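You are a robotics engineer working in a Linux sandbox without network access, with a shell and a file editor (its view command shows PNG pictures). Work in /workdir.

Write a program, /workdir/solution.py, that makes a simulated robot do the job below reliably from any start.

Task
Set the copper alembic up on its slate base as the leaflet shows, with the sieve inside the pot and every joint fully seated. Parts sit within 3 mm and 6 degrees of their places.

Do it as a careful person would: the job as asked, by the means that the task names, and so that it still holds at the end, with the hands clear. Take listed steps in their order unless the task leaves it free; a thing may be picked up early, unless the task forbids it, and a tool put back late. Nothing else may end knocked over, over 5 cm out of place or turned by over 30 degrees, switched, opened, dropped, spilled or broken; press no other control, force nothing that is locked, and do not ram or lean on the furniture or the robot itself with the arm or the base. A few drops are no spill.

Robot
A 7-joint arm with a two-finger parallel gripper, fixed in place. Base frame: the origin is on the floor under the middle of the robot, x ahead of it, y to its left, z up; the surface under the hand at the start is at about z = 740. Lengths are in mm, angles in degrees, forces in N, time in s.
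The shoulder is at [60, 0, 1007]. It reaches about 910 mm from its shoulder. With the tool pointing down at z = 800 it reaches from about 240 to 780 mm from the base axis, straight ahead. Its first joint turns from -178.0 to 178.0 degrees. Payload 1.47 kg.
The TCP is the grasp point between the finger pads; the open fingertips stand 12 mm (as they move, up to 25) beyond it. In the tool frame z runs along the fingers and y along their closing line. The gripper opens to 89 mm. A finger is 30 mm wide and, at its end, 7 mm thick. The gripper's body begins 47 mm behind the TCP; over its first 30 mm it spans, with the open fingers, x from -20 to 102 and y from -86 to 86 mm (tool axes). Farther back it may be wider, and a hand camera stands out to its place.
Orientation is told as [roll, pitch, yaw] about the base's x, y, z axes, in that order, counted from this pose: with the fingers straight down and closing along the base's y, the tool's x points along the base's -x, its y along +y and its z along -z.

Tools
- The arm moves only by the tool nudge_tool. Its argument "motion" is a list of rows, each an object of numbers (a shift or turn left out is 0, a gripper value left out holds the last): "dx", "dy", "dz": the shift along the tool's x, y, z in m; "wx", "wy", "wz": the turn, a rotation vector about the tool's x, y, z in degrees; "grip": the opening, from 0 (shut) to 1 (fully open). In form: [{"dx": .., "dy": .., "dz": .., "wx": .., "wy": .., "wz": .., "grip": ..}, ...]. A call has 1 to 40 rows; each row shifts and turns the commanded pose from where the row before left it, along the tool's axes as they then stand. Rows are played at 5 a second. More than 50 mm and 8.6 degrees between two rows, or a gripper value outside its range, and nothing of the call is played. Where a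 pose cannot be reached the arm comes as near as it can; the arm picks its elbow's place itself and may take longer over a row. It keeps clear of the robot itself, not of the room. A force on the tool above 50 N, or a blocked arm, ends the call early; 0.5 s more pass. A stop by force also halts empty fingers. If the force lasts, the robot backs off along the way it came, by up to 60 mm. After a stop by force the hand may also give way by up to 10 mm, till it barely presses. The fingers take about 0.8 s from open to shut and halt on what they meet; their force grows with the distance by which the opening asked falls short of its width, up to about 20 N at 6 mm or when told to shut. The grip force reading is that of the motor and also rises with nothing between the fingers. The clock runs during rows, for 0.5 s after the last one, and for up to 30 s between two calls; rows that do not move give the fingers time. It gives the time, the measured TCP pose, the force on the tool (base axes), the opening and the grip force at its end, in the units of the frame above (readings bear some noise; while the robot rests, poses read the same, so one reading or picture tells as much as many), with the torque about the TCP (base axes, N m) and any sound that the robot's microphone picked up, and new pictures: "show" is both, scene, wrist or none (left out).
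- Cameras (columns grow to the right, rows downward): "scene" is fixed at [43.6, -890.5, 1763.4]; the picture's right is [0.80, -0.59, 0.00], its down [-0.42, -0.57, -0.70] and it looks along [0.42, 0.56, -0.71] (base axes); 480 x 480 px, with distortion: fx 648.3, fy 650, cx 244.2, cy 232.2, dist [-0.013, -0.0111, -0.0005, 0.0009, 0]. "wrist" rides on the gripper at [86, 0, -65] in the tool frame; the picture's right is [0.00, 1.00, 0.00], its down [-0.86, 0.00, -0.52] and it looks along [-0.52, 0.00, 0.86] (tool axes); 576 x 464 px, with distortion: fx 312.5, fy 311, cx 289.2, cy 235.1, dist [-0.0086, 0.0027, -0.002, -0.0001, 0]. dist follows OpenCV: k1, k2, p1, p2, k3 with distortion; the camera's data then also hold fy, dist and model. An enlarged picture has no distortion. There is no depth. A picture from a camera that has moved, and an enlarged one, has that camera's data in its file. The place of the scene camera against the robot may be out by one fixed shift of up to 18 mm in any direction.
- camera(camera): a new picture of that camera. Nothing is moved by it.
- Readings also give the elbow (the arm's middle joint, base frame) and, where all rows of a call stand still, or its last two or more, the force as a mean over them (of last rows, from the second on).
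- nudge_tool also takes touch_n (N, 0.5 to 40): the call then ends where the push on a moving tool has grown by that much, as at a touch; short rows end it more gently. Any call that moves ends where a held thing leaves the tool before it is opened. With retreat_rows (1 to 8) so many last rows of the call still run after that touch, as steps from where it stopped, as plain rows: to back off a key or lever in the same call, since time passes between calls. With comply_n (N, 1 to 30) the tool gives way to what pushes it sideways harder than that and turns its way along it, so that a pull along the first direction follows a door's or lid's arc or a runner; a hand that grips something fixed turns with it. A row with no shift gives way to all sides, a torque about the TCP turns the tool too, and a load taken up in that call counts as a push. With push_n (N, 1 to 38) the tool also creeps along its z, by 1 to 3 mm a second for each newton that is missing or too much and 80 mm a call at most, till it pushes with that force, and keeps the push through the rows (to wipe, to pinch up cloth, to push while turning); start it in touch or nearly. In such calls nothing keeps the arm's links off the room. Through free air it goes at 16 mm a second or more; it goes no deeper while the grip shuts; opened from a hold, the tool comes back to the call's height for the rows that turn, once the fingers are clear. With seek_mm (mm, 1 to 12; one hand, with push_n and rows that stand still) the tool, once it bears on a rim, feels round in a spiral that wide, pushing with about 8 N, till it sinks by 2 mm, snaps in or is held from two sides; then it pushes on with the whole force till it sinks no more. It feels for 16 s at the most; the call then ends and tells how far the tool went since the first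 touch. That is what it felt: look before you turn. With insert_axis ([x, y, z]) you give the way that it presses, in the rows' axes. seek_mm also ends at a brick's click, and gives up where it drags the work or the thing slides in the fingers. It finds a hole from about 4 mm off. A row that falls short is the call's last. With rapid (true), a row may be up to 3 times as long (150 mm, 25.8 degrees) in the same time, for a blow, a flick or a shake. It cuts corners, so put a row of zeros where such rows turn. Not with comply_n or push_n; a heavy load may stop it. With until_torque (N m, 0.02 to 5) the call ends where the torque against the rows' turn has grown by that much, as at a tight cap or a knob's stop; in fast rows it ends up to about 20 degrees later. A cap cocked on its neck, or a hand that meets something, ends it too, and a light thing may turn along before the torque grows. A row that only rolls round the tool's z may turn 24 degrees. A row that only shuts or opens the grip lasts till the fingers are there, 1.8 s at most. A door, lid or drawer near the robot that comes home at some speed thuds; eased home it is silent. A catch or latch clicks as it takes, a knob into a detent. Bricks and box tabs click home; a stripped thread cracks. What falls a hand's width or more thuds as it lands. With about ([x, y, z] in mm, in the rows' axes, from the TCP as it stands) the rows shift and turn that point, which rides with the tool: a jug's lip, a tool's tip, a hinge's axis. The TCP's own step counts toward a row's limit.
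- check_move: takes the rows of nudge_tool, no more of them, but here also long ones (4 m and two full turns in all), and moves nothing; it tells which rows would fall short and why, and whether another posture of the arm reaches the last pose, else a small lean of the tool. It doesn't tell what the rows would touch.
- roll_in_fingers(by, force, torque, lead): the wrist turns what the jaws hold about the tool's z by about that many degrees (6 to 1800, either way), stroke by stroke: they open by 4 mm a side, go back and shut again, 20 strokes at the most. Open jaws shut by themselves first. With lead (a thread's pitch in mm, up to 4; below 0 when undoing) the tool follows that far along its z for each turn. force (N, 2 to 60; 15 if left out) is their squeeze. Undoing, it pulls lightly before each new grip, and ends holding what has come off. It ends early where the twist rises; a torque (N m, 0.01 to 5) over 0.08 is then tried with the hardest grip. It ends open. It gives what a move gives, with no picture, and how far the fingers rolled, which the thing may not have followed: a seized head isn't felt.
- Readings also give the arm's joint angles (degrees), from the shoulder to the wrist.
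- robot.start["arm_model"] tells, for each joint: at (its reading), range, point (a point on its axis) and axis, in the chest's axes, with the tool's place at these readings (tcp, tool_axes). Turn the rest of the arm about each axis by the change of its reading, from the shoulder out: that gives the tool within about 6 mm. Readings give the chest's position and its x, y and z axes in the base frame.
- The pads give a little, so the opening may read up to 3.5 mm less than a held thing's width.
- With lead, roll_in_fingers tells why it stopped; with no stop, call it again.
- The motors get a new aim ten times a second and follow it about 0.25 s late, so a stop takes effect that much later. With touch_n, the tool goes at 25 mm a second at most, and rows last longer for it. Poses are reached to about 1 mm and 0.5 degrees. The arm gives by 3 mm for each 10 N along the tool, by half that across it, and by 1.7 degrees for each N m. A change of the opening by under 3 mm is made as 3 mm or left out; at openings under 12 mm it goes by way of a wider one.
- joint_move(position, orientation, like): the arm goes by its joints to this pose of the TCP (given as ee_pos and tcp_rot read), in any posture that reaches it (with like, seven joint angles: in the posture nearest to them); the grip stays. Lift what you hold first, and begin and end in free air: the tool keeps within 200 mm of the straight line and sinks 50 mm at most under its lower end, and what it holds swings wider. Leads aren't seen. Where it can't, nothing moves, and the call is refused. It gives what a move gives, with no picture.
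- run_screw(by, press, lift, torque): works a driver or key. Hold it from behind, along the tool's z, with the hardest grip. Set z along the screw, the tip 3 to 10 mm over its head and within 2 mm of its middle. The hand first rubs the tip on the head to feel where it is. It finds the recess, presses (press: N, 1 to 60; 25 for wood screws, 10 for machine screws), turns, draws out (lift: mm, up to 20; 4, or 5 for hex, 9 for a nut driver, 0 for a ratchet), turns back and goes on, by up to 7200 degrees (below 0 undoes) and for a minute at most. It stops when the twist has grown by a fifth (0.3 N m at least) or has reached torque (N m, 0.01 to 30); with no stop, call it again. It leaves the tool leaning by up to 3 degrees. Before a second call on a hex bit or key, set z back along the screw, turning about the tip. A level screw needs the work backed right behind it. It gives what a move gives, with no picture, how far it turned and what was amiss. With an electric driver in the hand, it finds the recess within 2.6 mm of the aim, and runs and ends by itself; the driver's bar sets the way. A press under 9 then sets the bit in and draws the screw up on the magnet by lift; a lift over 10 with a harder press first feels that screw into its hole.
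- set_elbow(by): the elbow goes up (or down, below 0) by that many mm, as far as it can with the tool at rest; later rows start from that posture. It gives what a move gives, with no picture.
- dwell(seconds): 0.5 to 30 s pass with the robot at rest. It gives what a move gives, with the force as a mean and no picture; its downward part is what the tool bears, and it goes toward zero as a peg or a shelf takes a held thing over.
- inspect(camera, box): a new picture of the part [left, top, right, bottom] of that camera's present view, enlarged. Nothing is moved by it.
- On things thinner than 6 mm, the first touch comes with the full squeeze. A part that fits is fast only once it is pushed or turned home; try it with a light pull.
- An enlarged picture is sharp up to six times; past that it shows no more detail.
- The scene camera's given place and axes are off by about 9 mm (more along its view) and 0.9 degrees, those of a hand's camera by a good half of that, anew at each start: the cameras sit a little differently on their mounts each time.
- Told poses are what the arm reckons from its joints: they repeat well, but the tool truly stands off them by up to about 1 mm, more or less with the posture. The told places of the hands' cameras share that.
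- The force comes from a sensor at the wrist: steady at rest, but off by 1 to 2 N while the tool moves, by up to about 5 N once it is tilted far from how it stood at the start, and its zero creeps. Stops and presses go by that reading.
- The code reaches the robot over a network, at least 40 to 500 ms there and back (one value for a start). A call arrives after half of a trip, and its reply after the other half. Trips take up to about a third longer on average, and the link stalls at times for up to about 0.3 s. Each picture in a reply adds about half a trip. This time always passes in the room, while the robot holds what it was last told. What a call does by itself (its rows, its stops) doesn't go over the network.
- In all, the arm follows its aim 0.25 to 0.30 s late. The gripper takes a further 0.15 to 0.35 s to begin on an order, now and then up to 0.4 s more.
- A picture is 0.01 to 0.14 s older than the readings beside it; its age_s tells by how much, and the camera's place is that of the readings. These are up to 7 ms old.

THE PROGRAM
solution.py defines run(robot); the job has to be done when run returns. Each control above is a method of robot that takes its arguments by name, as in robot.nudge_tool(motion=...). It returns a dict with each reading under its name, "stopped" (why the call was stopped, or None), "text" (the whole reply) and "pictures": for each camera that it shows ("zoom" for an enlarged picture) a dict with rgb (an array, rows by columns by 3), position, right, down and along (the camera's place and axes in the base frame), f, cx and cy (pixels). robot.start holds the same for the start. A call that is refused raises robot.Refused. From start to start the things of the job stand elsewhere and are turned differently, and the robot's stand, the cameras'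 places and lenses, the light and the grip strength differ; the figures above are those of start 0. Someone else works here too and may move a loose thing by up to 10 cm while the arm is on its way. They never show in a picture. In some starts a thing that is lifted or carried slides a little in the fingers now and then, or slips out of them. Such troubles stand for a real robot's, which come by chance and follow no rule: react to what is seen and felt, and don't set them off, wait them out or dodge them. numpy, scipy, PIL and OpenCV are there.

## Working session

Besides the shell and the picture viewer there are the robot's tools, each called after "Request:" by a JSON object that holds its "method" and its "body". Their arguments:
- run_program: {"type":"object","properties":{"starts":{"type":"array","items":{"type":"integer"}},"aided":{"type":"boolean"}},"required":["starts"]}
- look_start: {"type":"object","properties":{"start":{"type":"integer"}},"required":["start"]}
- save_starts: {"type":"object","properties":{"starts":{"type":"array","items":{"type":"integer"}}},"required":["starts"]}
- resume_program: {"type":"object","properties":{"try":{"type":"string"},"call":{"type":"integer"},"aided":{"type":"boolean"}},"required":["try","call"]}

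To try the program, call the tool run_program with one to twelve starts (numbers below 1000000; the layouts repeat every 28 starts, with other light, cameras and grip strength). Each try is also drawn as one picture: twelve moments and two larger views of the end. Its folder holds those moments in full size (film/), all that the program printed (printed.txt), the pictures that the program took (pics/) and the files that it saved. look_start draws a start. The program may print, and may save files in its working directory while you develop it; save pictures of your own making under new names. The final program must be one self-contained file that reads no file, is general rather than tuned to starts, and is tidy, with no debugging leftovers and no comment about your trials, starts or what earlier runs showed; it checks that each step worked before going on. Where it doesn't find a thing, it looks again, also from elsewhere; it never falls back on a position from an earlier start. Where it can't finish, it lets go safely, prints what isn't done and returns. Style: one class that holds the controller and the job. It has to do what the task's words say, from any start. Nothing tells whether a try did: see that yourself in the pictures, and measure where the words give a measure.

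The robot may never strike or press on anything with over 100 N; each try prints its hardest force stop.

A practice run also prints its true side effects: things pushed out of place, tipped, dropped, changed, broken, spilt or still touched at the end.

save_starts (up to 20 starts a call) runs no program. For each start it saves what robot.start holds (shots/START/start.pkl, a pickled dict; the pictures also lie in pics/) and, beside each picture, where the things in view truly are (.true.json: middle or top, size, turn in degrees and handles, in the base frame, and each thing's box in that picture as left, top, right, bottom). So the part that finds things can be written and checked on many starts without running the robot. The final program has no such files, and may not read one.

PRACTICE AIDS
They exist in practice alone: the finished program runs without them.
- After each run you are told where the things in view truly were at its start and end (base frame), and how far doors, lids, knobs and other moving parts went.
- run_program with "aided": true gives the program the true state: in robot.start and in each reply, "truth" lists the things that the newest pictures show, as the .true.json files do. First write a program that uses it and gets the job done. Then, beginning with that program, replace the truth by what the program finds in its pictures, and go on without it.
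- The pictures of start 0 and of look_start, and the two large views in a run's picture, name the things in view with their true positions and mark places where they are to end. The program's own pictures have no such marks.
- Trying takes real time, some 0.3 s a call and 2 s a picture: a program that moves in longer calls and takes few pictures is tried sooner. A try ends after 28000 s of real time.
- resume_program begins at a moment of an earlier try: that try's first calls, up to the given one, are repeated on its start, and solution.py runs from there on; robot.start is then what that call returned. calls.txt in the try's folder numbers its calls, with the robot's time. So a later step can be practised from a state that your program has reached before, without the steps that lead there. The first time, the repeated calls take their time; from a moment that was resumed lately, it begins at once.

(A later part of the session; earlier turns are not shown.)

```bash
cd /workdir && wc -l core.py && sed -n 1,420p core.py
```

```text
943 core.py
"""Sets the copper alembic up on its slate base, in the order of the leaflet.

Every part is found by laying its known outline over pictures of the hand camera, whose mount is
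first measured on the slate. Lengths are in mm, angles in degrees, poses are 4 x 4 matrices.
"""
import itertools
from types import SimpleNamespace as Record

import cv2
import numpy as np
from numpy.linalg import inv, norm
from scipy import ndimage
from scipy.interpolate import CubicSpline
from scipy.spatial import cKDTree
from scipy.spatial.transform import Rotation

UP = np.array([0.0, 0.0, 1.0])
TOOL_DOWN = np.diag([-1.0, 1.0, -1.0, 1.0])
FULL_OPENING = 88.9
TABLE_HEIGHT = 740.0
GAPE = 14.0  # how much wider than a part the fingers open
LIFT = 45.0  # how far a part is lifted straight up
TIGHT = 12.0  # with less room than this round the hand, a part is first moved elsewhere
PITCHES = (0, 12, -12, 24, -24, 36, -36, 48, -48, 60, -60, 75, -75, 90, -90, 102, -102)


# ---------------------------------------------------------------- geometry

def frame(place=(0, 0, 0), turn=(0, 0, 0)):
    """The pose with this origin and rotation vector."""
    pose = np.eye(4)
    pose[:3, :3] = Rotation.from_rotvec(np.array(turn, float), degrees=True).as_matrix()
    pose[:3, 3] = place
    return pose


def spin(angle):
    return frame(turn=(0, 0, angle))


def raised(pose, height):
    return frame(UP * height) @ pose


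def mapped(pose, points):
    return np.asarray(points, float) @ pose[:3, :3].T + pose[:3, 3]


def turn_of(pose):
    return Rotation.from_matrix(pose[..., :3, :3]).as_rotvec(degrees=True)


def bearing(vector):
    return np.degrees(np.arctan2(vector[..., 1], vector[..., 0]))


def lean(pose):
    return np.degrees(np.arccos(np.clip(pose[2, 2], -1, 1)))


def unit(vectors):
    return vectors / np.maximum(norm(vectors, axis=-1, keepdims=True), 1e-9)


def circle(radius, height, count=10, x=0.0):
    angle = np.arange(count) * 2 * np.pi / count
    return np.c_[x + radius * np.cos(angle), radius * np.sin(angle), np.full(count, height)]


def lattice(box, step):
    """Points that fill the box (x0, x1, y0, y1, z0, z1) at about this spacing."""
    axes = [np.linspace(a, b, int(np.ceil((b - a) / step)) + 1) for a, b in zip(box[::2], box[1::2])]
    return np.stack(np.meshgrid(*axes), -1).reshape(-1, 3)


def box_distance(points, box):
    beyond = np.maximum(np.array(box[::2]) - points, points - np.array(box[1::2]))
    return norm(np.maximum(beyond, 0), axis=-1) + np.minimum(beyond.max(-1), 0)


# ---------------------------------------------------------------- shapes

def lathe(section, x=0.0):
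    """A round body from its closed (radius, height) section: up the outside, down the inside."""
    corner = np.array(section, float)
    side = np.roll(corner, -1, 0) - corner
    normal = unit(np.c_[side[:, 1], -side[:, 0]])
    walls = [np.r_[a + d * (k + 0.5) / n, m]
             for a, d, m in zip(corner, side, normal) if abs(m[0]) > 0.3 and a[0] > 0
             for n in [round(norm(d) / 2)] for k in range(n)]
    solid = np.zeros((520, 200), np.uint8)
    cv2.fillPoly(solid, [np.round((corner + [0, 5]) * 64).astype(np.int32)], 1, shift=4)
    return Record(origin=np.array([x, 0, 0]), corner=corner, normal=normal,
                  walls=np.reshape(walls, (-1, 4)), solid=cv2.erode(solid, np.ones((5, 5), np.uint8)))


def rectangle(x0, x1, y0, y1, z):
    corners = [(x0, y0, z), (x1, y0, z), (x1, y1, z), (x0, y1, z)]
    return list(zip(corners, corners[1:] + corners[:1]))


def shape(lathes=(), tube=None, lines=(), boxes=(), colours=(), **facts):
    """A thing's model: round bodies, a bent tube, straight edges, blocks and coloured spots."""
    skin = [lattice(box, 8) for box in boxes]
    for body in lathes:
        rings = np.r_[body.corner, body.walls[::3, :2]]
        skin += [circle(r, z, max(3, int(r)), body.origin[0]) for r, z in rings]
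    if tube:
        skin += [tube[0][::2] + tube[1] * offset for offset in np.r_[np.eye(3), -np.eye(3)]]
    skin = np.vstack(skin)
    skin = skin[np.unique(np.round(skin / 5), axis=0, return_index=True)[1]]
    bounds = np.c_[skin.min(0), skin.max(0)].ravel()
    return Record(lathes=lathes, tube=tube, lines=np.array(lines, float), colours=colours, skin=skin,
                  bounds=bounds, middle=(bounds[::2] + bounds[1::2]) / 2, height=bounds[5], **facts)


def lathe_outline(body, eye):
    """Points and tangents of the creases and silhouettes that face the eye."""
    points, tangents = [], []
    for (r, z), after, before in zip(body.corner, body.normal, np.roll(body.normal, 1, 0)):
        if r > 0:
            ring = circle(r, z, int(np.clip(4 * r, 24, 96)))
            out = ring[:, :2] / r
            reach = out @ eye[:2] - r
            front = [n[0] * reach + n[1] * (eye[2] - z) > 0 for n in (before, after)]
            keep = (front[0] != front[1]) | (front[0] & (before @ after < 0.8))
            points.append(ring[keep])
            tangents.append(np.c_[-out[:, 1], out[:, 0], 0 * reach][keep])
    r, z, nr, nz = body.walls.T
    cosine = (nr * r + nz * (z - eye[2])) / (nr * max(norm(eye[:2]), 1e-6))
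    keep = np.abs(cosine) < 0.95
    for side in (1, -1):
        angle = np.arctan2(eye[1], eye[0]) + side * np.arccos(cosine[keep])
        out = np.c_[np.cos(angle), np.sin(angle)]
        points.append(np.c_[r[keep, None] * out, z[keep]])
        tangents.append(np.c_[-nz[keep, None] * out, nr[keep]])
    return np.vstack(points), np.vstack(tangents)


def hidden(model, points, eye):
    """Which of the points the model hides from the eye."""
    ray = unit(eye - points)
    found = np.zeros(len(points), bool)
    for body in model.lathes:
        path = (points - body.origin)[:, None] + ray[:, None] * np.arange(0.5, 120, 0.9)[:, None]
        column = np.minimum(np.hypot(path[..., 0], path[..., 1]) * 4 + 0.5, 199).astype(int)
        row = np.clip((path[..., 2] + 5) * 4 + 0.5, 0, 519).astype(int)
        found |= body.solid[row, column].any(1)
    if model.tube:
        offset = model.tube[0] - points[:, None]
        ahead = np.einsum("ijk,ik->ij", offset, ray)
        found |= ((ahead > -1) & ((offset ** 2).sum(2) - ahead ** 2 < (0.85 * model.tube[1]) ** 2)).any(1)
    return found


def outline(model, eye):
    """Points and tangents of all the edges of a model that the eye sees, in the model's frame."""
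    pieces = []
    for body in model.lathes:
        points, tangents = lathe_outline(body, eye - body.origin)
        pieces.append((points + body.origin, tangents))
    if model.tube:
        line, radius = model.tube
        along = unit(np.gradient(line, axis=0))
        across = unit(np.cross(along, eye - line))
        pieces += [(line + side * radius * across, along) for side in (1, -1)]
    for a, b in model.lines:
        share = np.linspace(0.05, 0.95, int(norm(b - a) / 4))[:, None]
        pieces.append((a + share * (b - a), unit(b - a) + 0 * share))
    points, tangents = (np.vstack(column) for column in zip(*pieces))
    keep = ~hidden(model, points, eye)
    return points[keep], tangents[keep]


def coil_line():
    turns = np.arange(0.2, 4.5, 0.022)
    angle = 2 * np.pi * turns + np.radians(160)
    return np.c_[20.2 * np.cos(angle), 20.2 * np.sin(angle), 38 + 10.5 * turns]


def neck_line():
    knots = np.array([(-58, 68), (-45, 75), (-25, 79), (-5, 76), (15, 69), (35, 58), (50, 44), (60, 28), (65, 14)])
    length = np.r_[0, np.cumsum(norm(np.diff(knots, axis=0), axis=1))]
    x, z = CubicSpline(length, knots)(np.arange(0, length[-1], 1.5)).T
    return np.c_[x, 0 * x, z]


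def ring(inner, outer, x):
    return lathe([(inner, 14), (outer, 14), (outer, 20), (inner, 20)], x)


HEAT, COOL = -65.0, 65.0

# The slate's frame: x from the HEAT ring to the COOL ring, y away from the labels, z = 0 on the table.
FIXTURES = {
    "slate": shape(
        [ring(17.7, 25.8, HEAT), ring(15.7, 23.8, COOL)], lines=rectangle(-120, 120, -55, 55, 13.8),
        boxes=[(-120, 120, -55, 55, 14, 14)],
        colours=[("red", lattice((-80, -50, -48, -40, 14, 14), 15)),
                 ("blue", lattice((50, 80, -48, -40, 14, 14), 15)),
                 ("brass", np.r_[circle(22, 22, 6, HEAT), circle(20, 22, 6, COOL)])]),
    "rest": shape(
        [lathe([(2.8, 24), (4, 24), (4, 30), (2.8, 30)], -40), lathe([(4.2, 24), (6, 24), (6, 30), (4.2, 30)], 35)],
        lines=rectangle(-85, 85, -25, 85, 30), boxes=[(-85, 85, -25, 85, 30, 30), (-85, -45, 40, 80, 30, 72)]),
    "leaflet": shape(
        lines=rectangle(-210, 210, 0, 328, 0), boxes=[(-210, 210, 0, 328, 0, 0)]),
}

# grips: how far down the fingers reach and the part's width there, the first being the one to fit it by;
# on: what bears it; seat: its origin in the slate's frame once it is home; depth: how far its joint is slid in.
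PARTS = {
    "burner": shape(
        [lathe([(0, 0), (16, 0), (17, 1), (17, 19.5), (14, 23.5), (8, 25), (8, 30.6), (2, 33.5), (2, 36.6), (0, 36.6)])],
        colours=[("blue", circle(12, 15)), ("brass", circle(5, 31.5, 6))],
        grips=[(10.5, 34)], on=["slate"], seat=(HEAT, 0, 14), depth=8),
    "receiver": shape(
        [lathe([(0, 0), (14, 0), (15, 1), (15, 24), (10, 32), (10, 38.5), (11, 39), (11, 40), (8.5, 40),
                (8.5, 32), (13.5, 23.5), (13.5, 2), (0, 2)])],
        colours=[("brass", circle(7, 12))],
        grips=[(11, 30)], on=["slate"], seat=(COOL, 0, 14), depth=8),
    "stove": shape(
        [lathe([(26.5, 0), (29.5, 0), (29.5, 10), (26.5, 10)]),
         lathe([(20.7, 44), (29.5, 44), (29.5, 52), (22.7, 52), (20.7, 50)])],
        colours=[("dark", circle(25.5, 51, 16))],
        grips=[(32, 59)], on=["slate"], seat=(HEAT, 0, 14), depth=37),
    "stand": shape(
        [lathe([(24.5, 0), (27.5, 0), (27.5, 10), (24.5, 10)]),
         lathe([(19.7, 58), (27.5, 58), (27.5, 66), (21.7, 66), (19.7, 64)])],
        colours=[("brass", circle(24, 65, 16))],
        grips=[(46, 55)], on=["slate"], seat=(COOL, 0, 14), depth=40),
    "pot": shape(
        [lathe([(0, 0), (20, 0), (20, 6), (27, 7), (33, 11.5), (38.5, 18.5), (40.6, 26), (40.3, 31), (39, 36.5),
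                (36, 42), (31, 47.5), (24, 52.3), (24, 66), (24.5, 68), (22.7, 68), (21.2, 66.5), (21.2, 50), (0, 50)])],
        colours=[("copper", np.r_[circle(36, 40), circle(28, 49)])],
        grips=[(54, 48.5)], on=["stove"], seat=(HEAT, 0, 59.3), depth=6),
    "bucket": shape(
        [lathe([(4.2, 0), (19, 0), (19, 6), (29.3, 6), (29.3, 70), (29.7, 72), (27.3, 72), (27.3, 9), (7.3, 9),
                (4.2, 6)])],
        colours=[("copper", np.r_[circle(25, 68), circle(15, 50)])],
        grips=[(44, 59)], on=["stand"], seat=(COOL, 0, 73.3), depth=6),
    "sieve": shape(
        [lathe([(0, 0), (20.5, 0), (20.5, 2), (2.5, 2), (2.5, 20), (7, 20), (7, 31), (6, 32), (0, 32)])],
        colours=[("dotted", circle(14, 2))],
        grips=[(21, 14)], on=["pot"], seat=(HEAT, 0, 112), depth=18),
    "coil": shape(
        [lathe([(0, 0), (2.5, 0), (3.5, 2), (3.5, 26), (11, 26), (11, 29.5), (0, 29.5)]),
         lathe([(0, 93), (6, 93), (10, 98), (10, 112), (7.5, 112), (6, 110.5), (6, 101), (0, 101)])],
        tube=(coil_line(), 2.8),
        colours=[("copper", lattice((-12, 12, -12, 12, 45, 80), 24)),
                 ("brass", lattice((-3, 3, -3, 3, 101, 109), 8)), ("brass", lattice((0, 0, 0, 0, 6, 28), 7))],
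        grips=[(98, 20), (47, 46), (-6, 7)], on=["bucket"], seat=(COOL, 0, 57), depth=89),
    "column": shape(
        [lathe([(18, 0), (20.5, 0), (20.5, 10), (24, 10), (24, 44), (24.4, 46), (22.7, 46), (21.2, 44.5),
                (21.2, 12), (18, 12)])],
        colours=[("copper", circle(22, 43, 16))],
        grips=[(20, 48.5)], on=["pot"], seat=(HEAT, 0, 117.3), depth=25),
    "dome": shape(
        [lathe([(0, 0), (20.5, 0), (20.5, 10), (24, 10), (27, 14), (29, 19), (29.3, 23), (28, 27.7), (24.5, 32.5),
                (18.5, 37), (12, 41), (8.7, 45), (8.7, 58), (7.2, 58), (5.7, 56.3), (5.7, 30), (0, 30)])],
        colours=[("copper", np.r_[circle(25, 31), circle(15, 39)])],
        grips=[(45.5, 17.4)], on=["column"], seat=(HEAT, 0, 153.3), depth=10),
    "neck": shape(
        [lathe([(0, 43), (5, 43), (5, 52), (8.5, 52), (8.5, 57), (7.5, 57), (7.5, 85), (4.7, 85), (3.2, 83.5),
                (3.2, 60), (0, 60)], HEAT),
         lathe([(0, 0), (5, 0), (5, 9), (8.5, 9), (8.5, 14), (0, 14)], COOL)],
        tube=(neck_line(), 5.5), colours=[("copper", neck_line()[::8])],
        grips=[(60, 11)], on=["dome", "coil"], seat=(0, 0, 159.3), depth=9),
    "thermometer": shape(
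        [lathe([(0, 0), (1.5, 0), (2.5, 2), (2.5, 19), (6, 19), (6, 23), (16, 23), (17, 24), (17, 33), (16, 34),
                (0, 34)])],
        colours=[("pale", circle(9, 34))],
        grips=[(23.5, 34)], on=["neck"], seat=(HEAT, 0, 225.3), depth=19),
}
STEPS = [("burner", "receiver"), ("stove", "stand"), ("pot", "bucket"), ("sieve", "coil"), ("column",), ("dome",),
         ("neck",), ("thermometer",)]
MODELS = {**FIXTURES, **PARTS}
NECK_IN_REST = frame((0, 60, 21))
THERMOMETER_IN_REST = frame((-40, 0, 11))
COIL_IN_REST = frame((35, 0, 4))
COIL_LYING = frame((0, 0, 23), (0, 90, 0)) @ frame((0, 0, -56))


def fingertip(opening):
    """How far the fingertips stand beyond the TCP: they swing on links."""
    return np.sqrt(55 ** 2 - (opening / 2 - 9) ** 2) - 30


def hold(height, width, yaw, pitch):
    """A grip, with the tool's pose in the part's frame. A positive pitch leans the camera upward."""
    side = 1 if pitch >= 0 else -1
    corner = frame((side * np.interp(abs(pitch), (0, 45, 90), (15, 0, -9)), 0, height), (0, pitch, 0))
    return Record(tool=spin(yaw) @ corner @ TOOL_DOWN @ frame((15 * side, 0, -fingertip(width))), width=width)


def bearers(name):
    """Everything that a part stands on once it is home."""
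    return [below for first in getattr(MODELS[name], "on", ()) for below in (first, *bearers(first))]


def hand_boxes(opening):
    """The hand in the tool frame: the two fingers first, then knuckles, body and camera."""
    tip, half = fingertip(opening), opening / 2
    links = [(half, half + 8, tip - 14, tip), (half, half + 15, tip - 42, tip - 14),
             (half - 2, half + 28, tip - 62, tip - 42), (half - 2, max(half + 42, 62), -82, tip - 60)]
    fingers = [(-15, 15, *sorted((side * a, side * b)), c, d) for a, b, c, d in links for side in (1, -1)]
    return fingers + [(-24, 24, -56, 56, -80, -47), (-38, 38, -56, 56, -150, -80), (68, 104, -18, 18, -90, -47),
                      (30, 80, -8, 8, -130, -75), (-64, -30, -20, 20, -125, -75)]


# ---------------------------------------------------------------- pictures

def camera_frame(picture):
    pose = frame(picture["position"])
    axes = np.array([picture["right"], picture["down"], picture["along"]]).T
    pose[:3, :3] = Rotation.from_matrix(axes).as_matrix()
    return pose


def pixels(view, local):
    return view.centre + view.focal * local[..., :2] / np.maximum(local[..., 2:], 1.0)


def read_at(image, where):
    """The image's values at these pixels, zero outside."""
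    column, row = np.round(np.moveaxis(where, -1, 0)).astype(int)
    inside = (column >= 0) & (row >= 0) & (column < image.shape[1]) & (row < image.shape[0])
    return image[row * inside, column * inside] * inside


def edge_profiles(view, where, normals, offsets):
    """How strong an edge runs across each normal, at these offsets along it (0 to 1)."""
    def sample(shift):
        spots = where[:, None] + normals[:, None] * (offsets + shift)[:, None]
        return cv2.remap(view.image, spots.astype(np.float32), None, cv2.INTER_LINEAR,
                         borderMode=cv2.BORDER_REPLICATE)
    step = norm(sample(0.75) - sample(-0.75), axis=2)
    return step ** 2 / (step ** 2 + 0.15 ** 2)


def ramp(value, low, high):
    return np.clip((value - low) / (high - low), 0, 1)


def colour_maps(view, table_colour):
    """How much each pixel looks like each material, judged against the colour of the table."""
    tint = view.image - table_colour
    light, warm, yellow = tint.mean(2), tint[..., 0] - tint[..., 1], tint[..., 1] - tint[..., 2]
    grey = ramp(np.hypot(warm, yellow), 0.25, 0.12)
    specks = cv2.morphologyEx(light, cv2.MORPH_BLACKHAT, np.ones((7, 7), np.uint8))
    return {"copper": ramp(warm, 0.12, 0.28) * ramp(warm - 0.6 * yellow, -0.05, 0.08),
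            "brass": ramp(yellow, 0.15, 0.35) * ramp(0.6 * yellow - warm, -0.05, 0.08),
            "red": ramp(warm - yellow, 0.15, 0.35), "blue": ramp(-yellow, 0.06, 0.2),
            "dark": grey * ramp(light, -0.35, -0.65), "pale": grey * ramp(light, -0.5, -0.2),
            "dotted": grey * ramp(cv2.blur(specks, (7, 7)), 0.01, 0.05)}


# ---------------------------------------------------------------- the job

class AlembicBuilder:
    """Moves the arm, finds the parts and puts the still together."""

    def __init__(self, robot):
        self.robot = robot
        start = robot.start
        self.note(start)
        self.aim = self.tool
        arm, chest = start["arm_model"], frame(start["chest position"])
        chest[:3, :3] = np.array(start["chest axes"]).T
        self.pivots = mapped(chest, arm["point"])
        self.axles = unit(np.array(arm["axis"]) @ chest[:3, :3].T)
        self.zero_angles, self.zero_tool = np.array(arm["at"]), self.tool
        self.limits = np.array(arm["range"]) + [12, -12]
        self.limits[3] = 28, 165
        lens = start["pictures"]["wrist"]
        self.lens = Record(focal=lens["f"], centre=np.array([lens["cx"], lens["cy"]]),
                           size=np.array(lens["rgb"].shape[1::-1]))
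        self.mount = inv(self.tool) @ camera_frame(lens)
        self.skew = np.eye(4)
        self.table = TABLE_HEIGHT
        self.table_colour = None
        self.places = {}
        self.clutter = np.zeros((1, 3))
        self.done = []
        self.held = self.in_hand = self.held_width = None
        self.random = np.random.default_rng(0)

    # ------------------------------------------------------------ arm model

    def forward(self, angles):
        """Tool poses, joint points and joint axes for rows of joint angles."""
        link = np.tile(np.eye(4), (len(angles), 1, 1))
        points, axes = [], []
        for pivot, axle, change in zip(self.pivots, self.axles, (angles - self.zero_angles).T):
            points.append(link[:, :3, :3] @ pivot + link[:, :3, 3])
            axes.append(link[:, :3, :3] @ axle)
            joint = np.tile(np.eye(4), (len(angles), 1, 1))
            joint[:, :3, :3] = Rotation.from_rotvec(np.outer(change, axle), degrees=True).as_matrix()
            joint[:, :3, 3] = pivot - joint[:, :3, :3] @ pivot
            link = link @ joint
        return link @ self.zero_tool, np.stack(points, 1), np.stack(axes, 1)

    def postures(self, goals, near=None):
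        """Joint angles for tool poses, elbow up or near the given ones, and which poses they reach."""
        goals = np.array(goals)
        if near is None:
            angles = np.tile([0.0, 20, 0, 100, 0, 50, 0], (len(goals), 1))
            angles[:, 0] = bearing(goals[:, :3, 3] - 150 * goals[:, :3, 2] - self.pivots[0])
            angles[:, 6] = (angles[:, 0] - bearing(goals[:, :3, 1]) + 90) % 360 - 180
        else:
            angles = np.broadcast_to(near, (len(goals), 7))
        low, high = self.limits.T
        for step in range(32):
            angles = np.clip(angles, low, high)
            tool, points, axes = self.forward(angles)
            miss = np.c_[(goals - tool)[:, :3, 3] / 5, turn_of(goals @ inv(tool))]
            jacobian = np.concatenate([np.radians(np.cross(axes, tool[:, None, :3, 3] - points)) / 5, axes], 2)
            pull = -0.4 * angles * [0, 0, 1, 0, 0.3, 0, 0] * (near is None and step < 22)
            free = np.ones_like(angles)
            for _ in range(2):
                part = jacobian * free[..., None]
```

```bash
cd /workdir && sed -n 420,1000p core.py
```

```text
                part = jacobian * free[..., None]
                rest = miss - np.einsum("nj,njk->nk", pull, part)
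                push = np.linalg.solve(part.transpose(0, 2, 1) @ part + 1e-3 * np.eye(6), rest[..., None])
                change = pull * free + (part @ push)[..., 0]
                free = free * ~(((angles <= low) & (change < 0)) | ((angles >= high) & (change > 0)))
            angles = angles + change / np.maximum(1, np.abs(change).max(1, keepdims=True) / 25)
        apart = norm(points[:, 5, :2] - self.pivots[0, :2], axis=1)
        return angles, (norm(miss, axis=1) < 0.15) & (apart > 190) & (points[:, 3, 2] > self.pivots[0, 2] + 40)

    def obstacles(self, but=()):
        clouds = [mapped(pose, MODELS[name].skin) for name, pose in self.places.items() if name not in but]
        return np.vstack(clouds + [self.clutter])

    def clearances(self, angles, opening, cloud, laden=False):
        """For each posture, the room round the hand, the arm and, if laden, the part in the hand."""
        boxes = hand_boxes(opening)
        corners = np.vstack([lattice(box, 1e3) for box in boxes[2:]])
        gains = np.r_[2.5, 2.5, 1.5, 1.5, np.ones(len(boxes) - 4)]
        room, tree = [], laden and cKDTree(cloud)
        for tool, point, axis in zip(*self.forward(angles)):
            local = mapped(inv(tool), cloud)
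            local = local[norm(local, axis=1) < 260]
            gaps = [box_distance(local, box).min(initial=200) * gain for box, gain in zip(boxes, gains)]
            gaps.append(2 * (mapped(tool, corners)[:, 2].min() - self.table))
            if laden:
                load = mapped(tool @ self.in_hand, PARTS[self.held].skin)
                gaps += [tree.query(load, distance_upper_bound=80)[0].min(), load[:, 2].min() - self.table]
            flange, wrist = mapped(tool, [(0, 0, -150), (0, 0, -250)])
            bulge = point[5] - 70 * axis[5]
            for a, b, radius in ((flange, wrist, 42), (wrist, point[5], 45), (point[5] + 20 * axis[5], bulge, 45),
                                 (bulge, (point[5] + point[3]) / 2 - 40 * axis[5], 48), (point[5], point[3], 55)):
                share = np.clip((cloud - a) @ (b - a) / ((b - a) @ (b - a)), 0, 1)
                gaps.append(min(norm(cloud - a - share[:, None] * (b - a), axis=1).min(), min(a[2], b[2]) - self.table) - radius)
            room.append(min(gaps))
        return np.array(room)

    def choose(self, options, opening, cloud, laden=False, wanted=30):
        """The best of the options (cost, tool poses, tag) by its cost, reach and room, or None."""
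        if not options:
            return None
        cost = np.array([option[0] for option in options], float)
        stages, able = [], True
        for poses in zip(*(option[1] for option in options)):
            angles, reached = self.postures(poses, stages[-1] if stages else None)
            stages.append(angles)
            able = able & reached
        stages = np.stack(stages, 1)
        cost += (np.abs(stages[:, 0] - self.angles) @ [0, 0, 0, 0, 0, 0, 0.02]
                 + (np.abs(stages) @ [0, 0, 0.1, 0, 0.04, 0, 0]).max(1)
                 + (np.maximum(np.abs(stages[..., 6]) - 135, 0) * 0.2
                    + np.maximum(45 - stages[..., 3], 0) * 0.6
                    + np.maximum(15 - np.abs(stages[..., 5]), 0) * 0.4).max(1))
        best = None
        for index in np.argsort(cost):
            if able[index] and (best is None or cost[index] < best.cost):
                room = self.clearances(stages[index], opening, cloud, laden).min()
                total = cost[index] + 0.08 * max(wanted - room, 0) ** 2
                if room > 2 and (best is None or total < best.cost):
                    best = Record(cost=total, poses=options[index][1], tag=options[index][2],
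                                  angles=stages[index], room=room)
        return best

    # ------------------------------------------------------------ moving

    def note(self, reply):
        self.tool = frame(reply["ee_pos"]) @ frame(
            turn=Rotation.from_euler("xyz", reply["tcp_rot"], degrees=True).as_rotvec(degrees=True)) @ TOOL_DOWN
        self.angles, self.force = np.array(reply["joint angles"]), np.array(reply["force"])
        self.opening, self.stopped = reply["grip_width"], reply["stopped"]

    def play(self, poses, lag=5.0, **options):
        """Takes the tool through the poses, a row each. False if that ended early."""
        for first in range(0, len(poses), 40):
            rows = []
            for pose in poses[first:first + 40]:
                step = inv(self.aim) @ pose
                rows.append(dict(zip(("dx", "dy", "dz", "wx", "wy", "wz"),
                                     np.r_[step[:3, 3] / 1000, turn_of(step)].tolist())))
                self.aim = pose
            self.note(self.robot.nudge_tool(motion=rows, **options))
            miss = inv(self.aim) @ self.tool
            if self.stopped or norm(miss[:3, 3]) > lag or norm(turn_of(miss)) > 0.4 * lag:
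                self.aim = self.tool
                return False
        return True

    def slide(self, goal, pace=15.0, **options):
        """A straight move at that many mm a row."""
        step = inv(self.aim) @ goal
        count = int(max(norm(step[:3, 3]) / pace, norm(turn_of(step)) / 4) + 1)
        shares = np.arange(1, count + 1) / count
        if "touch_n" not in options:
            shares = np.r_[shares[0] / 3, shares[:-1], 1 - 0.3 / count, 1, 1]
        return self.play([self.aim @ frame(step[:3, 3] * s, turn_of(step) * s) for s in shares], **options)

    def settle(self, goal):
        """Corrects the aim until the tool reads the goal."""
        for _ in range(3):
            miss = inv(self.tool) @ goal
            if norm(miss[:3, 3]) < 0.7 and norm(turn_of(miss)) < 0.4:
                return
            self.play([self.aim @ frame(0.7 * miss[:3, 3], 0.7 * turn_of(miss))] * 2)
            self.aim = goal

    def grip(self, opening):
        self.note(self.robot.nudge_tool(motion=[{"grip": float(np.clip(opening / FULL_OPENING, 0, 1))}]))
        self.note(self.robot.dwell(seconds=0.5))

    def route(self, target):
        """Postures from here to the target: straight if there is room, else over the things."""
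        cloud, laden = self.obstacles(), self.held is not None
        ends = np.array([self.angles, target])
        needed = min(30, 0.8 * self.clearances(ends, self.opening, cloud, laden).min())
        best = (-np.inf, ends)
        for rise in (0, 50, 100, 150, 200, 260, 320):
            corners = [ends[0]]
            tools = self.forward(ends)[0]
            level = tools[:, 2, 3].min() + rise
            for tool, angles in zip(tools, ends):
                if tool[2, 3] < level - 1:
                    inward = unit((self.pivots[0] - tool[:3, 3]) * [1, 1, 0])
                    lifted = [frame(inward * pull + UP * (level - tool[2, 3])) @ tool for pull in (0, 30, 60, 100, 150, -50)]
                    found, reached = self.postures(lifted, angles)
                    corners += list(found[reached][:1])
            corners = np.array(corners + [ends[1]])
            path = np.vstack([np.linspace(a, b, int(np.abs(b - a)[:6].max() / 2.5 + abs(b - a)[6] / 15) + 2)
                              for a, b in zip(corners, corners[1:])])
            room = self.clearances(path, self.opening, cloud, laden).min()
            if room > best[0]:
                best = room, corners
            if room >= needed:
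                break
        return best

    def travel(self, goal, target):
        """Brings the tool to the goal and the arm into the target posture, clear of everything."""
        room, corners = self.route(target)
        if room < 1:
            return False
        for a, b in zip(corners, corners[1:]):
            probe = self.forward(np.linspace(a, b, 21))[0]
            steps = inv(probe[:-1]) @ probe[1:]
            count = int(max(norm(steps[:, :3, 3], axis=1).max() / 1.4, norm(turn_of(steps), axis=1).max() / 0.26)) + 3
            shares = np.r_[0, np.cumsum(np.minimum(np.minimum(np.arange(count), np.arange(count)[::-1]) + 1, 3))]
            shares = shares[1:] / shares[-1]
            poses = self.forward(a + shares[:, None] * (b - a))[0]
            if not self.play(poses, lag=12) and (self.stopped or not self.swing(poses[-1], b)):
                return False
        if np.abs(self.angles - target).max() > 15 and not self.swing(goal, target):
            return False
        return self.slide(goal)

    def swing(self, goal, target):
        """Goes to the goal by the joints."""
        orientation = Rotation.from_matrix((goal @ TOOL_DOWN)[:3, :3]).as_euler("xyz", degrees=True)
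        try:
            self.note(self.robot.joint_move(position=goal[:3, 3].tolist(), orientation=orientation.tolist(),
                                            like=target.tolist()))
        except self.robot.Refused:
            return False
        self.aim = self.tool if self.stopped else goal
        return not self.stopped

    # ------------------------------------------------------------ seeing

    def snap(self, points=None, margin=8.0):
        """A picture by the hand camera, enlarged round the points if some are given."""
        low, high = np.zeros(2), self.lens.size
        if points is not None:
            local = mapped(inv(self.tool @ self.mount @ self.skew), points)
            spots = pixels(self.lens, local)
            half = np.ptp(spots, axis=0) / 2 + margin * self.lens.focal / local[:, 2].mean()
            half = self.lens.size / 2 * np.clip((2 * half / self.lens.size).max(), 0.2, 1)
            middle = np.clip((spots.min(0) + spots.max(0)) / 2, half, self.lens.size - half)
            low, high = middle - half, middle + half
        box = [int(round(value)) for value in (*low, *high)]
        picture = self.robot.inspect(camera="wrist", box=box)["pictures"]["zoom"]
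        view = Record(told=camera_frame(picture), focal=picture["f"], centre=np.array([picture["cx"], picture["cy"]]),
                      image=cv2.GaussianBlur(np.log(picture["rgb"].astype(np.float32) + 25), (0, 0), 1.0))
        view.clear = np.pad(np.ones(np.array(view.image.shape[:2]) - 8, np.uint8), 4)
        for box in hand_boxes(self.opening)[:6]:
            corners = pixels(view, mapped(inv(self.mount @ self.skew), lattice(box, 1e3)))
            cv2.fillConvexPoly(view.clear, cv2.convexHull(corners.astype(np.int32)), 0)
        view.load = self.held and (self.held, self.tool @ self.in_hand)
        return view

    def vantage(self, point, distance, options):
        """Aims the camera at the point; options are (cost, tool orientation) pairs."""
        sight = mapped(self.mount @ self.skew, (0, -0.1 * distance, distance))
        plan = self.choose([(cost, [frame(point) @ turn @ frame(-sight)], None) for cost, turn in options],
                           self.opening, self.obstacles(), self.held is not None, wanted=45)
        return plan is not None and self.travel(plan.poses[0], plan.angles[0])

    def look_down(self, point, distance):
        """A whole picture of the point from as nearly straight above as the arm allows."""
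        options = []
        for yaw, pitch in itertools.product(range(0, 360, 20), (-15, 0, 13, 26, 40, 55)):
            options.append((0.5 * abs(pitch - 26), spin(yaw) @ frame(turn=(0, pitch, 0)) @ TOOL_DOWN))
        return [self.snap()] if self.vantage(point, distance, options) else []

    def edges_in(self, name, pose, view):
        """The edges of a thing that show in a view: places, pixels, normals and the image's pull on them."""
        camera = view.told @ self.skew
        points, tangents = outline(MODELS[name], mapped(inv(pose), camera[:3, 3]))
        points, tangents = mapped(pose, points), tangents @ pose[:3, :3].T
        keep = read_at(view.clear, pixels(view, mapped(inv(camera), points))) > 0
        for other, place in [*self.places.items(), *([view.load] if view.load else [])]:
            if other != name and other in PARTS and norm(place[:3, 3] - pose[:3, 3]) < 200:
                keep[keep] = ~hidden(PARTS[other], mapped(inv(place), points[keep]), mapped(inv(place), camera[:3, 3]))
        points, tangents = points[keep], tangents[keep]
        local = mapped(inv(camera), points)
        where = pixels(view, local)
        along = unit(pixels(view, mapped(inv(camera), points + 0.1 * tangents)) - where)
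        normals = np.c_[along[:, 1], -along[:, 0]]
        slope = np.c_[normals, -(normals * local[:, :2]).sum(1) / local[:, 2]] * view.focal / local[:, 2:]
        return points, where, normals, slope @ camera[:3, :3].T

    def fit(self, name, pose, views, slack, about=None, reach=4.0, mount_slack=(0,) * 6):
        """Moves a pose till the thing's edges lie on the pictures' edges; gives it and how well they do.

        slack tells how far the pose may be out, as shifts and turns in the frame `about`; mount_slack
        tells the same of the camera's mount, which is then corrected too.
        """
        about = frame(pose[:3, 3]) if about is None else about
        spread = np.r_[slack, mount_slack].astype(float)
        free, total = spread > 0, np.zeros(12)
        offsets = np.linspace(-2, 2, 41)
        support = 0.0
        for level in (1, 0.5, 0.25, 0.12, 0, 0):
            rows, strength = [], []
            for view in views:
                points, where, normals, slope = self.edges_in(name, pose, view)
                if len(points) < 10:
                    continue
                width = max(level * reach * norm(slope, axis=1).mean(), 2.0)
                blocks = []
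                for sign, hinge in ((1, about), (-1, view.told @ self.skew)):
                    pull = sign * slope @ hinge[:3, :3] / width
                    blocks += [pull, np.radians(np.cross(mapped(inv(hinge), points), pull))]
                rows.append(np.hstack(blocks)[:, free])
                fine = int(width / 8) + 1
                profile = edge_profiles(view, where, normals, np.linspace(-2, 2, 40 * fine + 1) * width)
                strength.append(ndimage.maximum_filter1d(profile, fine, axis=1)[:, ::fine])
            if not rows:
                return pose, 0.0
            rows, strength = np.vstack(rows), np.vstack(strength)
            prior, drift = np.diag(spread[free] ** -2.0), total[free]
            scatter = np.linalg.cholesky(inv(rows.T @ rows / len(rows) * 2 * free.sum() + prior))
            guesses = np.r_[np.zeros((1, free.sum())), self.random.normal(size=(1500 if level else 0, free.sum())) @ scatter.T]
            cells = np.clip(guesses @ rows.T * 10 + 20.5, 0, 40).astype(int)
            merit = ndimage.gaussian_filter1d(strength, 1.0, axis=1)[np.arange(len(rows)), cells].mean(1)
            change = guesses[np.argmax(merit - 0.004 * (((guesses + drift) / spread[free]) ** 2).sum(1))]
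            for _ in range(12):
                share = strength ** 2 * np.exp(-0.5 * ((offsets - (rows @ change)[:, None]) / (0.25 if level else 0.5)) ** 2)
                mass = share.sum(1) + 1e-9
                weighted = rows.T * (mass / (mass + 1.0)) * 0.5
                change = np.linalg.solve(weighted @ rows + prior, weighted @ (share @ offsets / mass) - prior @ drift)
            step = np.zeros(12)
            step[free] = change
            total += step
            move = about @ frame(step[:3], step[3:6]) @ inv(about)
            pose, about, self.skew = move @ pose, move @ about, self.skew @ frame(step[6:9], step[9:])
            support = strength[:, 15:26].max(1).mean()
        return pose, support

    # ------------------------------------------------------------ finding

    def find_slate(self):
        """Turns the elbow up and looks over the table from high above until the slate shows."""
        goal = frame((400, 100, self.tool[2, 3] + 80)) @ spin(195) @ TOOL_DOWN
        if not self.swing(goal, self.postures([goal])[0][0]):
            return False
        for azimuth in (15, -25, 55, -5, 35, -50, 80):
            spot = mapped(spin(azimuth), (560, 0, self.table))
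            views = self.look_down(spot, 450)
            if views:
                self.table_colour = self.commonest_colour(views)
                pose = self.search("slate", views, frame(spot), (-300, 300, -350, 350))
                if pose is not None:
                    self.places["slate"] = pose
                    return True
        return False

    def calibrate(self):
        """Measures the slate and the camera's mount together, from pictures taken all round."""
        slate = self.places["slate"]
        away = bearing(slate[:3, 3])
        views = []
        for yaw, pitch, roll, distance in ((180, 26, 0, 300), (180, 0, 0, 230), (240, 10, 25, 260), (290, 0, 0, 240),
                                           (180, 50, 0, 260), (120, 10, -25, 260), (70, 0, 0, 240)):
            turns = [(abs(more), spin(away + yaw + more) @ frame(turn=(roll, pitch, 0)) @ TOOL_DOWN)
                     for more in (0, -20, 20, -40, 40)]
            if self.vantage(mapped(slate, (0, 0, 14)), distance, turns):
                views.append(self.snap(mapped(slate, MODELS["slate"].skin), 25))
        sightings = [(view, *self.fit("slate", slate, [view], (12, 12, 10, 0, 0, 2), reach=20)) for view in views]
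        good = [(view, pose) for view, pose, support in sightings if support > 0.5]
        if len(good) < 4:
            return False
        terms = np.vstack([np.c_[np.eye(3), -view.told[:3, :3]] for view, _ in good])
        answer = np.linalg.lstsq(terms, np.ravel([pose[:3, 3] for _, pose in good]), rcond=None)[0]
        slate, self.skew = good[0][1], frame(answer[3:])
        slate[:3, 3] = answer[:3]
        for reach in (4, 1.5):
            slate, support = self.fit("slate", slate, views, (3, 3, 3, 0, 0, 1), reach=reach,
                                      mount_slack=(3, 3, 3, 0.7, 0.7, 0.7))
        self.places["slate"], self.table = slate, slate[2, 3]
        return support > 0.5

    def survey(self):
        """Looks over the whole work area and finds whatever is not yet home."""
        slate = self.places["slate"]
        views = []
        for x, y in ((300, -90), (110, -90), (-110, -90), (-330, -90), (-330, 110), (-110, 110), (110, 110), (300, 110)):
            views += self.look_down(mapped(slate, (x, y, 0)), 320)
        self.table_colour = self.commonest_colour(views)
        self.find_all(views)

    def commonest_colour(self, views):
        return np.median(np.vstack([view.image[view.clear > 0][::20] for view in views]), axis=0)

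    def sharpen(self, name, slack=3.0):
        """Measures where a thing stands from an enlarged picture. False if it isn't there."""
        pose = self.places[name]
        turn = slack if name == "neck" or lean(pose) > 20 else 0
        view = self.snap(mapped(pose, MODELS[name].skin), 4 + slack)
        pose, support = self.fit(name, pose, [view], (slack, slack, 0, 0, 0, turn),
                                 about=frame(mapped(pose, MODELS[name].middle)), reach=1.5 * slack)
        if support > 0.33:
            self.places[name] = pose
        return support > 0.33

    def look_again(self, name):
        """Looks for a part that isn't where it was: round about, then everywhere."""
        last = self.places.pop(name, None)
        if last is not None:
            views = [view for aside in (-50, 50) for view in self.look_down(last[:3, 3] + (0, aside, 0), 320)]
            self.find_all(views)
        if name not in self.places:
            self.survey()
        return name in self.places

    # ------------------------------------------------------------ planning

    def home(self, name):
        """The poses in which a part is home, going by where its bearers were seen."""
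        part = PARTS[name]
        pose = self.places["slate"] @ frame(part.seat)
        mouths = [mapped(self.places[below], (HEAT * (below == "neck"), 0, PARTS[below].height))
                  for below in part.on if below in self.done]
        if len(mouths) == 2:
            pose[:3, :3] = spin(bearing(mouths[1] - mouths[0]))[:3, :3]
        if mouths:
            pose[:2, 3] = np.mean(mouths, axis=0)[:2]
        poses = [pose] if name == "neck" else [pose @ spin(yaw) for yaw in range(0, 360, 15)]
        return Record(poses=poses, on=part.on, below=bearers(name), depth=part.depth, grips=part.grips[:1])

    def berth(self, name):
        """Poses in which a part can wait where it is easy to take: in the rest, or on a clear spot."""
        part, pose, slate = PARTS[name], self.places[name], self.places["slate"]
        if name == "thermometer":
            poses = [self.places["rest"] @ THERMOMETER_IN_REST @ spin(yaw) for yaw in range(0, 360, 15)]
            return Record(poses=poses, on=["rest"], below=["rest"], depth=part.depth, grips=part.grips)
        spots = mapped(slate, lattice((-360, 240, -120, -20, 0, 0), 20))
        room = cKDTree(self.obstacles(but=[name])[:, :2]).query(spots[:, :2])[0]
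        spot = spots[np.argmax(np.minimum(room, 130) - 0.2 * np.abs(norm(spots[:, :2], axis=1) - 500))]
        lifted = frame(-mapped(pose, part.middle) * (1, 1, 0)) @ pose
        yaws = range(0, 360, 15) if lean(pose) < 20 else [bearing(-slate[:3, 1]) - bearing(pose[:3, 2])]
        poses = [frame(spot * (1, 1, 0)) @ spin(yaw) @ lifted for yaw in yaws]
        poses = [raised(p, self.table - mapped(p, part.skin)[:, 2].min()) for p in poses]
        return Record(poses=poses, on=[], below=[], depth=20, grips=part.grips)

    def plan_taking(self, name, height, width, pitch):
        """Poses above, at and after a grip with this pitch, or None."""
        part, pose = PARTS[name], self.places[name]
        yaws = np.arange(0, 360, 15)
        if name == "neck":
            yaws = (0, 180)
        elif lean(pose) > 20:
            yaws = bearing(pose[2, :3]) + np.array([0, -18, 18, 180, 162, 198])
        tips = np.vstack([lattice(box, 1e3) for box in hand_boxes(width + GAPE)[:2] + hand_boxes(width)[:2]])
        options = []
        for yaw in yaws:
            grip = hold(height, width, yaw, pitch)
            grasp = pose @ grip.tool
            if lean(grasp) > 118 and mapped(grasp, tips)[:, 2].min() > self.table + 4:
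                back = 55 + max(mapped(pose, part.skin)[:, 2].max() - grasp[2, 3], 0)
                options.append((0.3 * (180 - lean(grasp)) + 30 * abs(grasp[2, 1]),
                                [grasp @ frame((0, 0, -back)), grasp, raised(grasp, LIFT)], grip))
        return self.choose(options, width + GAPE, self.obstacles(but=[name]))

    def plan_setting(self, name, target, in_hand, width):
        """Poses beside, above, at and after the target, or None."""
        options = []
        for index, seat in enumerate(target.poses):
            goal = seat @ inv(in_hand)
            aside = -unit(goal[:3, 0] * (1, 1, 0)) * (PARTS[name].bounds[3] + 32) * (lean(goal) > 125)
            options.append((0, [raised(frame(aside) @ goal, target.depth + 35), raised(goal, target.depth + 10),
                                goal, raised(goal, 60)], index))
        return self.choose(options, width + GAPE, self.obstacles(but=[name, *target.below]))

    def plan(self, name, target):
        """The way to take a part that also lets it be set on the target, or None."""
        tilt = lean(self.places[name])
        best = None
        for pitch in sorted(PITCHES, key=lambda pitch: abs(abs(pitch) - tilt)):
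            for height, width in target.grips:
                extra = 10 * (pitch > 70)
                if best and best.cost < extra + 0.3 * abs(abs(pitch) - tilt):
                    continue
                taking = self.plan_taking(name, height, width, pitch)
                setting = taking and self.plan_setting(name, target, inv(taking.tag.tool), width)
                if setting:
                    taking.cost += extra + setting.cost
                    best = taking if best is None or taking.cost < best.cost else best
        return best

    def hemmed_in(self):
        """The loose parts that will be hard to take when their turn comes, the towers being in the way."""
        now, names = dict(self.places), []
        for name in itertools.chain(*STEPS):
            if name in self.places and name not in self.done and name != "neck":
                plan = self.plan(name, self.home(name))
                if plan is None or plan.room < TIGHT:
                    names.append((name, plan.room if plan else 0))
            self.places[name] = self.home(name).poses[0]
        self.places = now
        return names

    # ------------------------------------------------------------ handling

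    def take(self, name, plan):
        """Grips a part and lifts it. False if it isn't in the hand afterwards."""
        grip = plan.tag
        self.grip(grip.width + GAPE)
        if not self.travel(plan.poses[0], plan.angles[0]) or not self.sharpen(name):
            return False
        above = self.places[name] @ grip.tool @ inv(plan.poses[1]) @ plan.poses[0]
        self.slide(above)
        if self.slide(self.places[name] @ grip.tool, pace=3, touch_n=5) and self.sharpen(name, 1.5):
            self.settle(self.places[name] @ grip.tool)
            self.grip(0)
            if abs(self.opening - grip.width + 1) < 4:
                self.held, self.held_width, self.in_hand = name, grip.width, inv(self.tool) @ self.places.pop(name)
                self.in_hand[1, 3] = 0
                self.still_held()
                self.slide(raised(self.aim, LIFT), pace=6)
                return self.still_held()
            self.grip(grip.width + GAPE)
        self.slide(above)
        return False

    def still_held(self):
        """Checks the grip and measures how the part sits in it."""
        if self.opening < self.held_width - 6:
            self.held = None
            return False
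        pose = self.tool @ self.in_hand
        view = self.snap(mapped(pose, PARTS[self.held].skin), 10)
        about = self.tool @ frame((0, 0, fingertip(self.held_width) - 8))
        pose, support = self.fit(self.held, pose, [view], (2, 0.5, 3, 0.5, 3, 0), about=about, reach=6)
        return True

    def put(self, name, where):
        """Lowers the part in the hand onto its seat and lets go once it is felt to be home."""
        target = where()
        plan = self.plan_setting(name, target, self.in_hand, self.held_width)
        if plan is None or not self.travel(plan.poses[0], plan.angles[0]) or not self.still_held():
            return False
        if lean(self.tool) > 125:
            for below in target.on:
                self.sharpen(below, 1.5)
        goal = where().poses[plan.tag] @ inv(self.in_hand)
        self.slide(raised(goal, target.depth + 6), pace=8)
        self.settle(self.aim)
        self.slide(raised(goal, -8), pace=1.2, touch_n=4)
        self.places[name] = self.tool @ self.in_hand
        self.held = None
        self.grip(self.held_width + GAPE)
        self.slide(raised(self.tool, 60), pace=8)
        return self.sharpen(name, 2) or True

    def set_aside(self, name, room):
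        """Moves a part to where it is easy to take, if there is more room for that than given."""
        target = self.berth(name)
        plan = self.plan(name, target)
        return plan is not None and plan.room > room + 3 and self.take(name, plan) and self.put(name, lambda: target)

    def install(self, name):
        for _ in range(4):
            if name not in self.places and not self.look_again(name):
                continue
            plan = self.plan(name, self.home(name))
            if (plan is None or plan.room < TIGHT) and name != "neck" and self.set_aside(name, plan.room if plan else 0):
                continue
            if plan and self.take(name, plan) and self.put(name, lambda: self.home(name)):
                self.done.append(name)
                return True
            if self.held:
                return False
            self.look_again(name)
        return False

    def difficulty(self, name):
        plan = name in self.places and self.plan(name, self.home(name))
        return plan.cost if plan else np.inf

    def assemble(self):
        if not (self.find_slate() and self.calibrate()):
            return
        self.survey()
        for name, room in self.hemmed_in():
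            self.set_aside(name, room)
        for step in STEPS:
            if not all(self.install(name) for name in sorted(step, key=self.difficulty)):
                return

    def build(self):
        self.assemble()
        missing = [name for name in PARTS if name not in self.done]
        print("Not set up: " + ", ".join(missing) if missing else "The alembic is set up.")


def run(robot):
    AlembicBuilder(robot).build()
```

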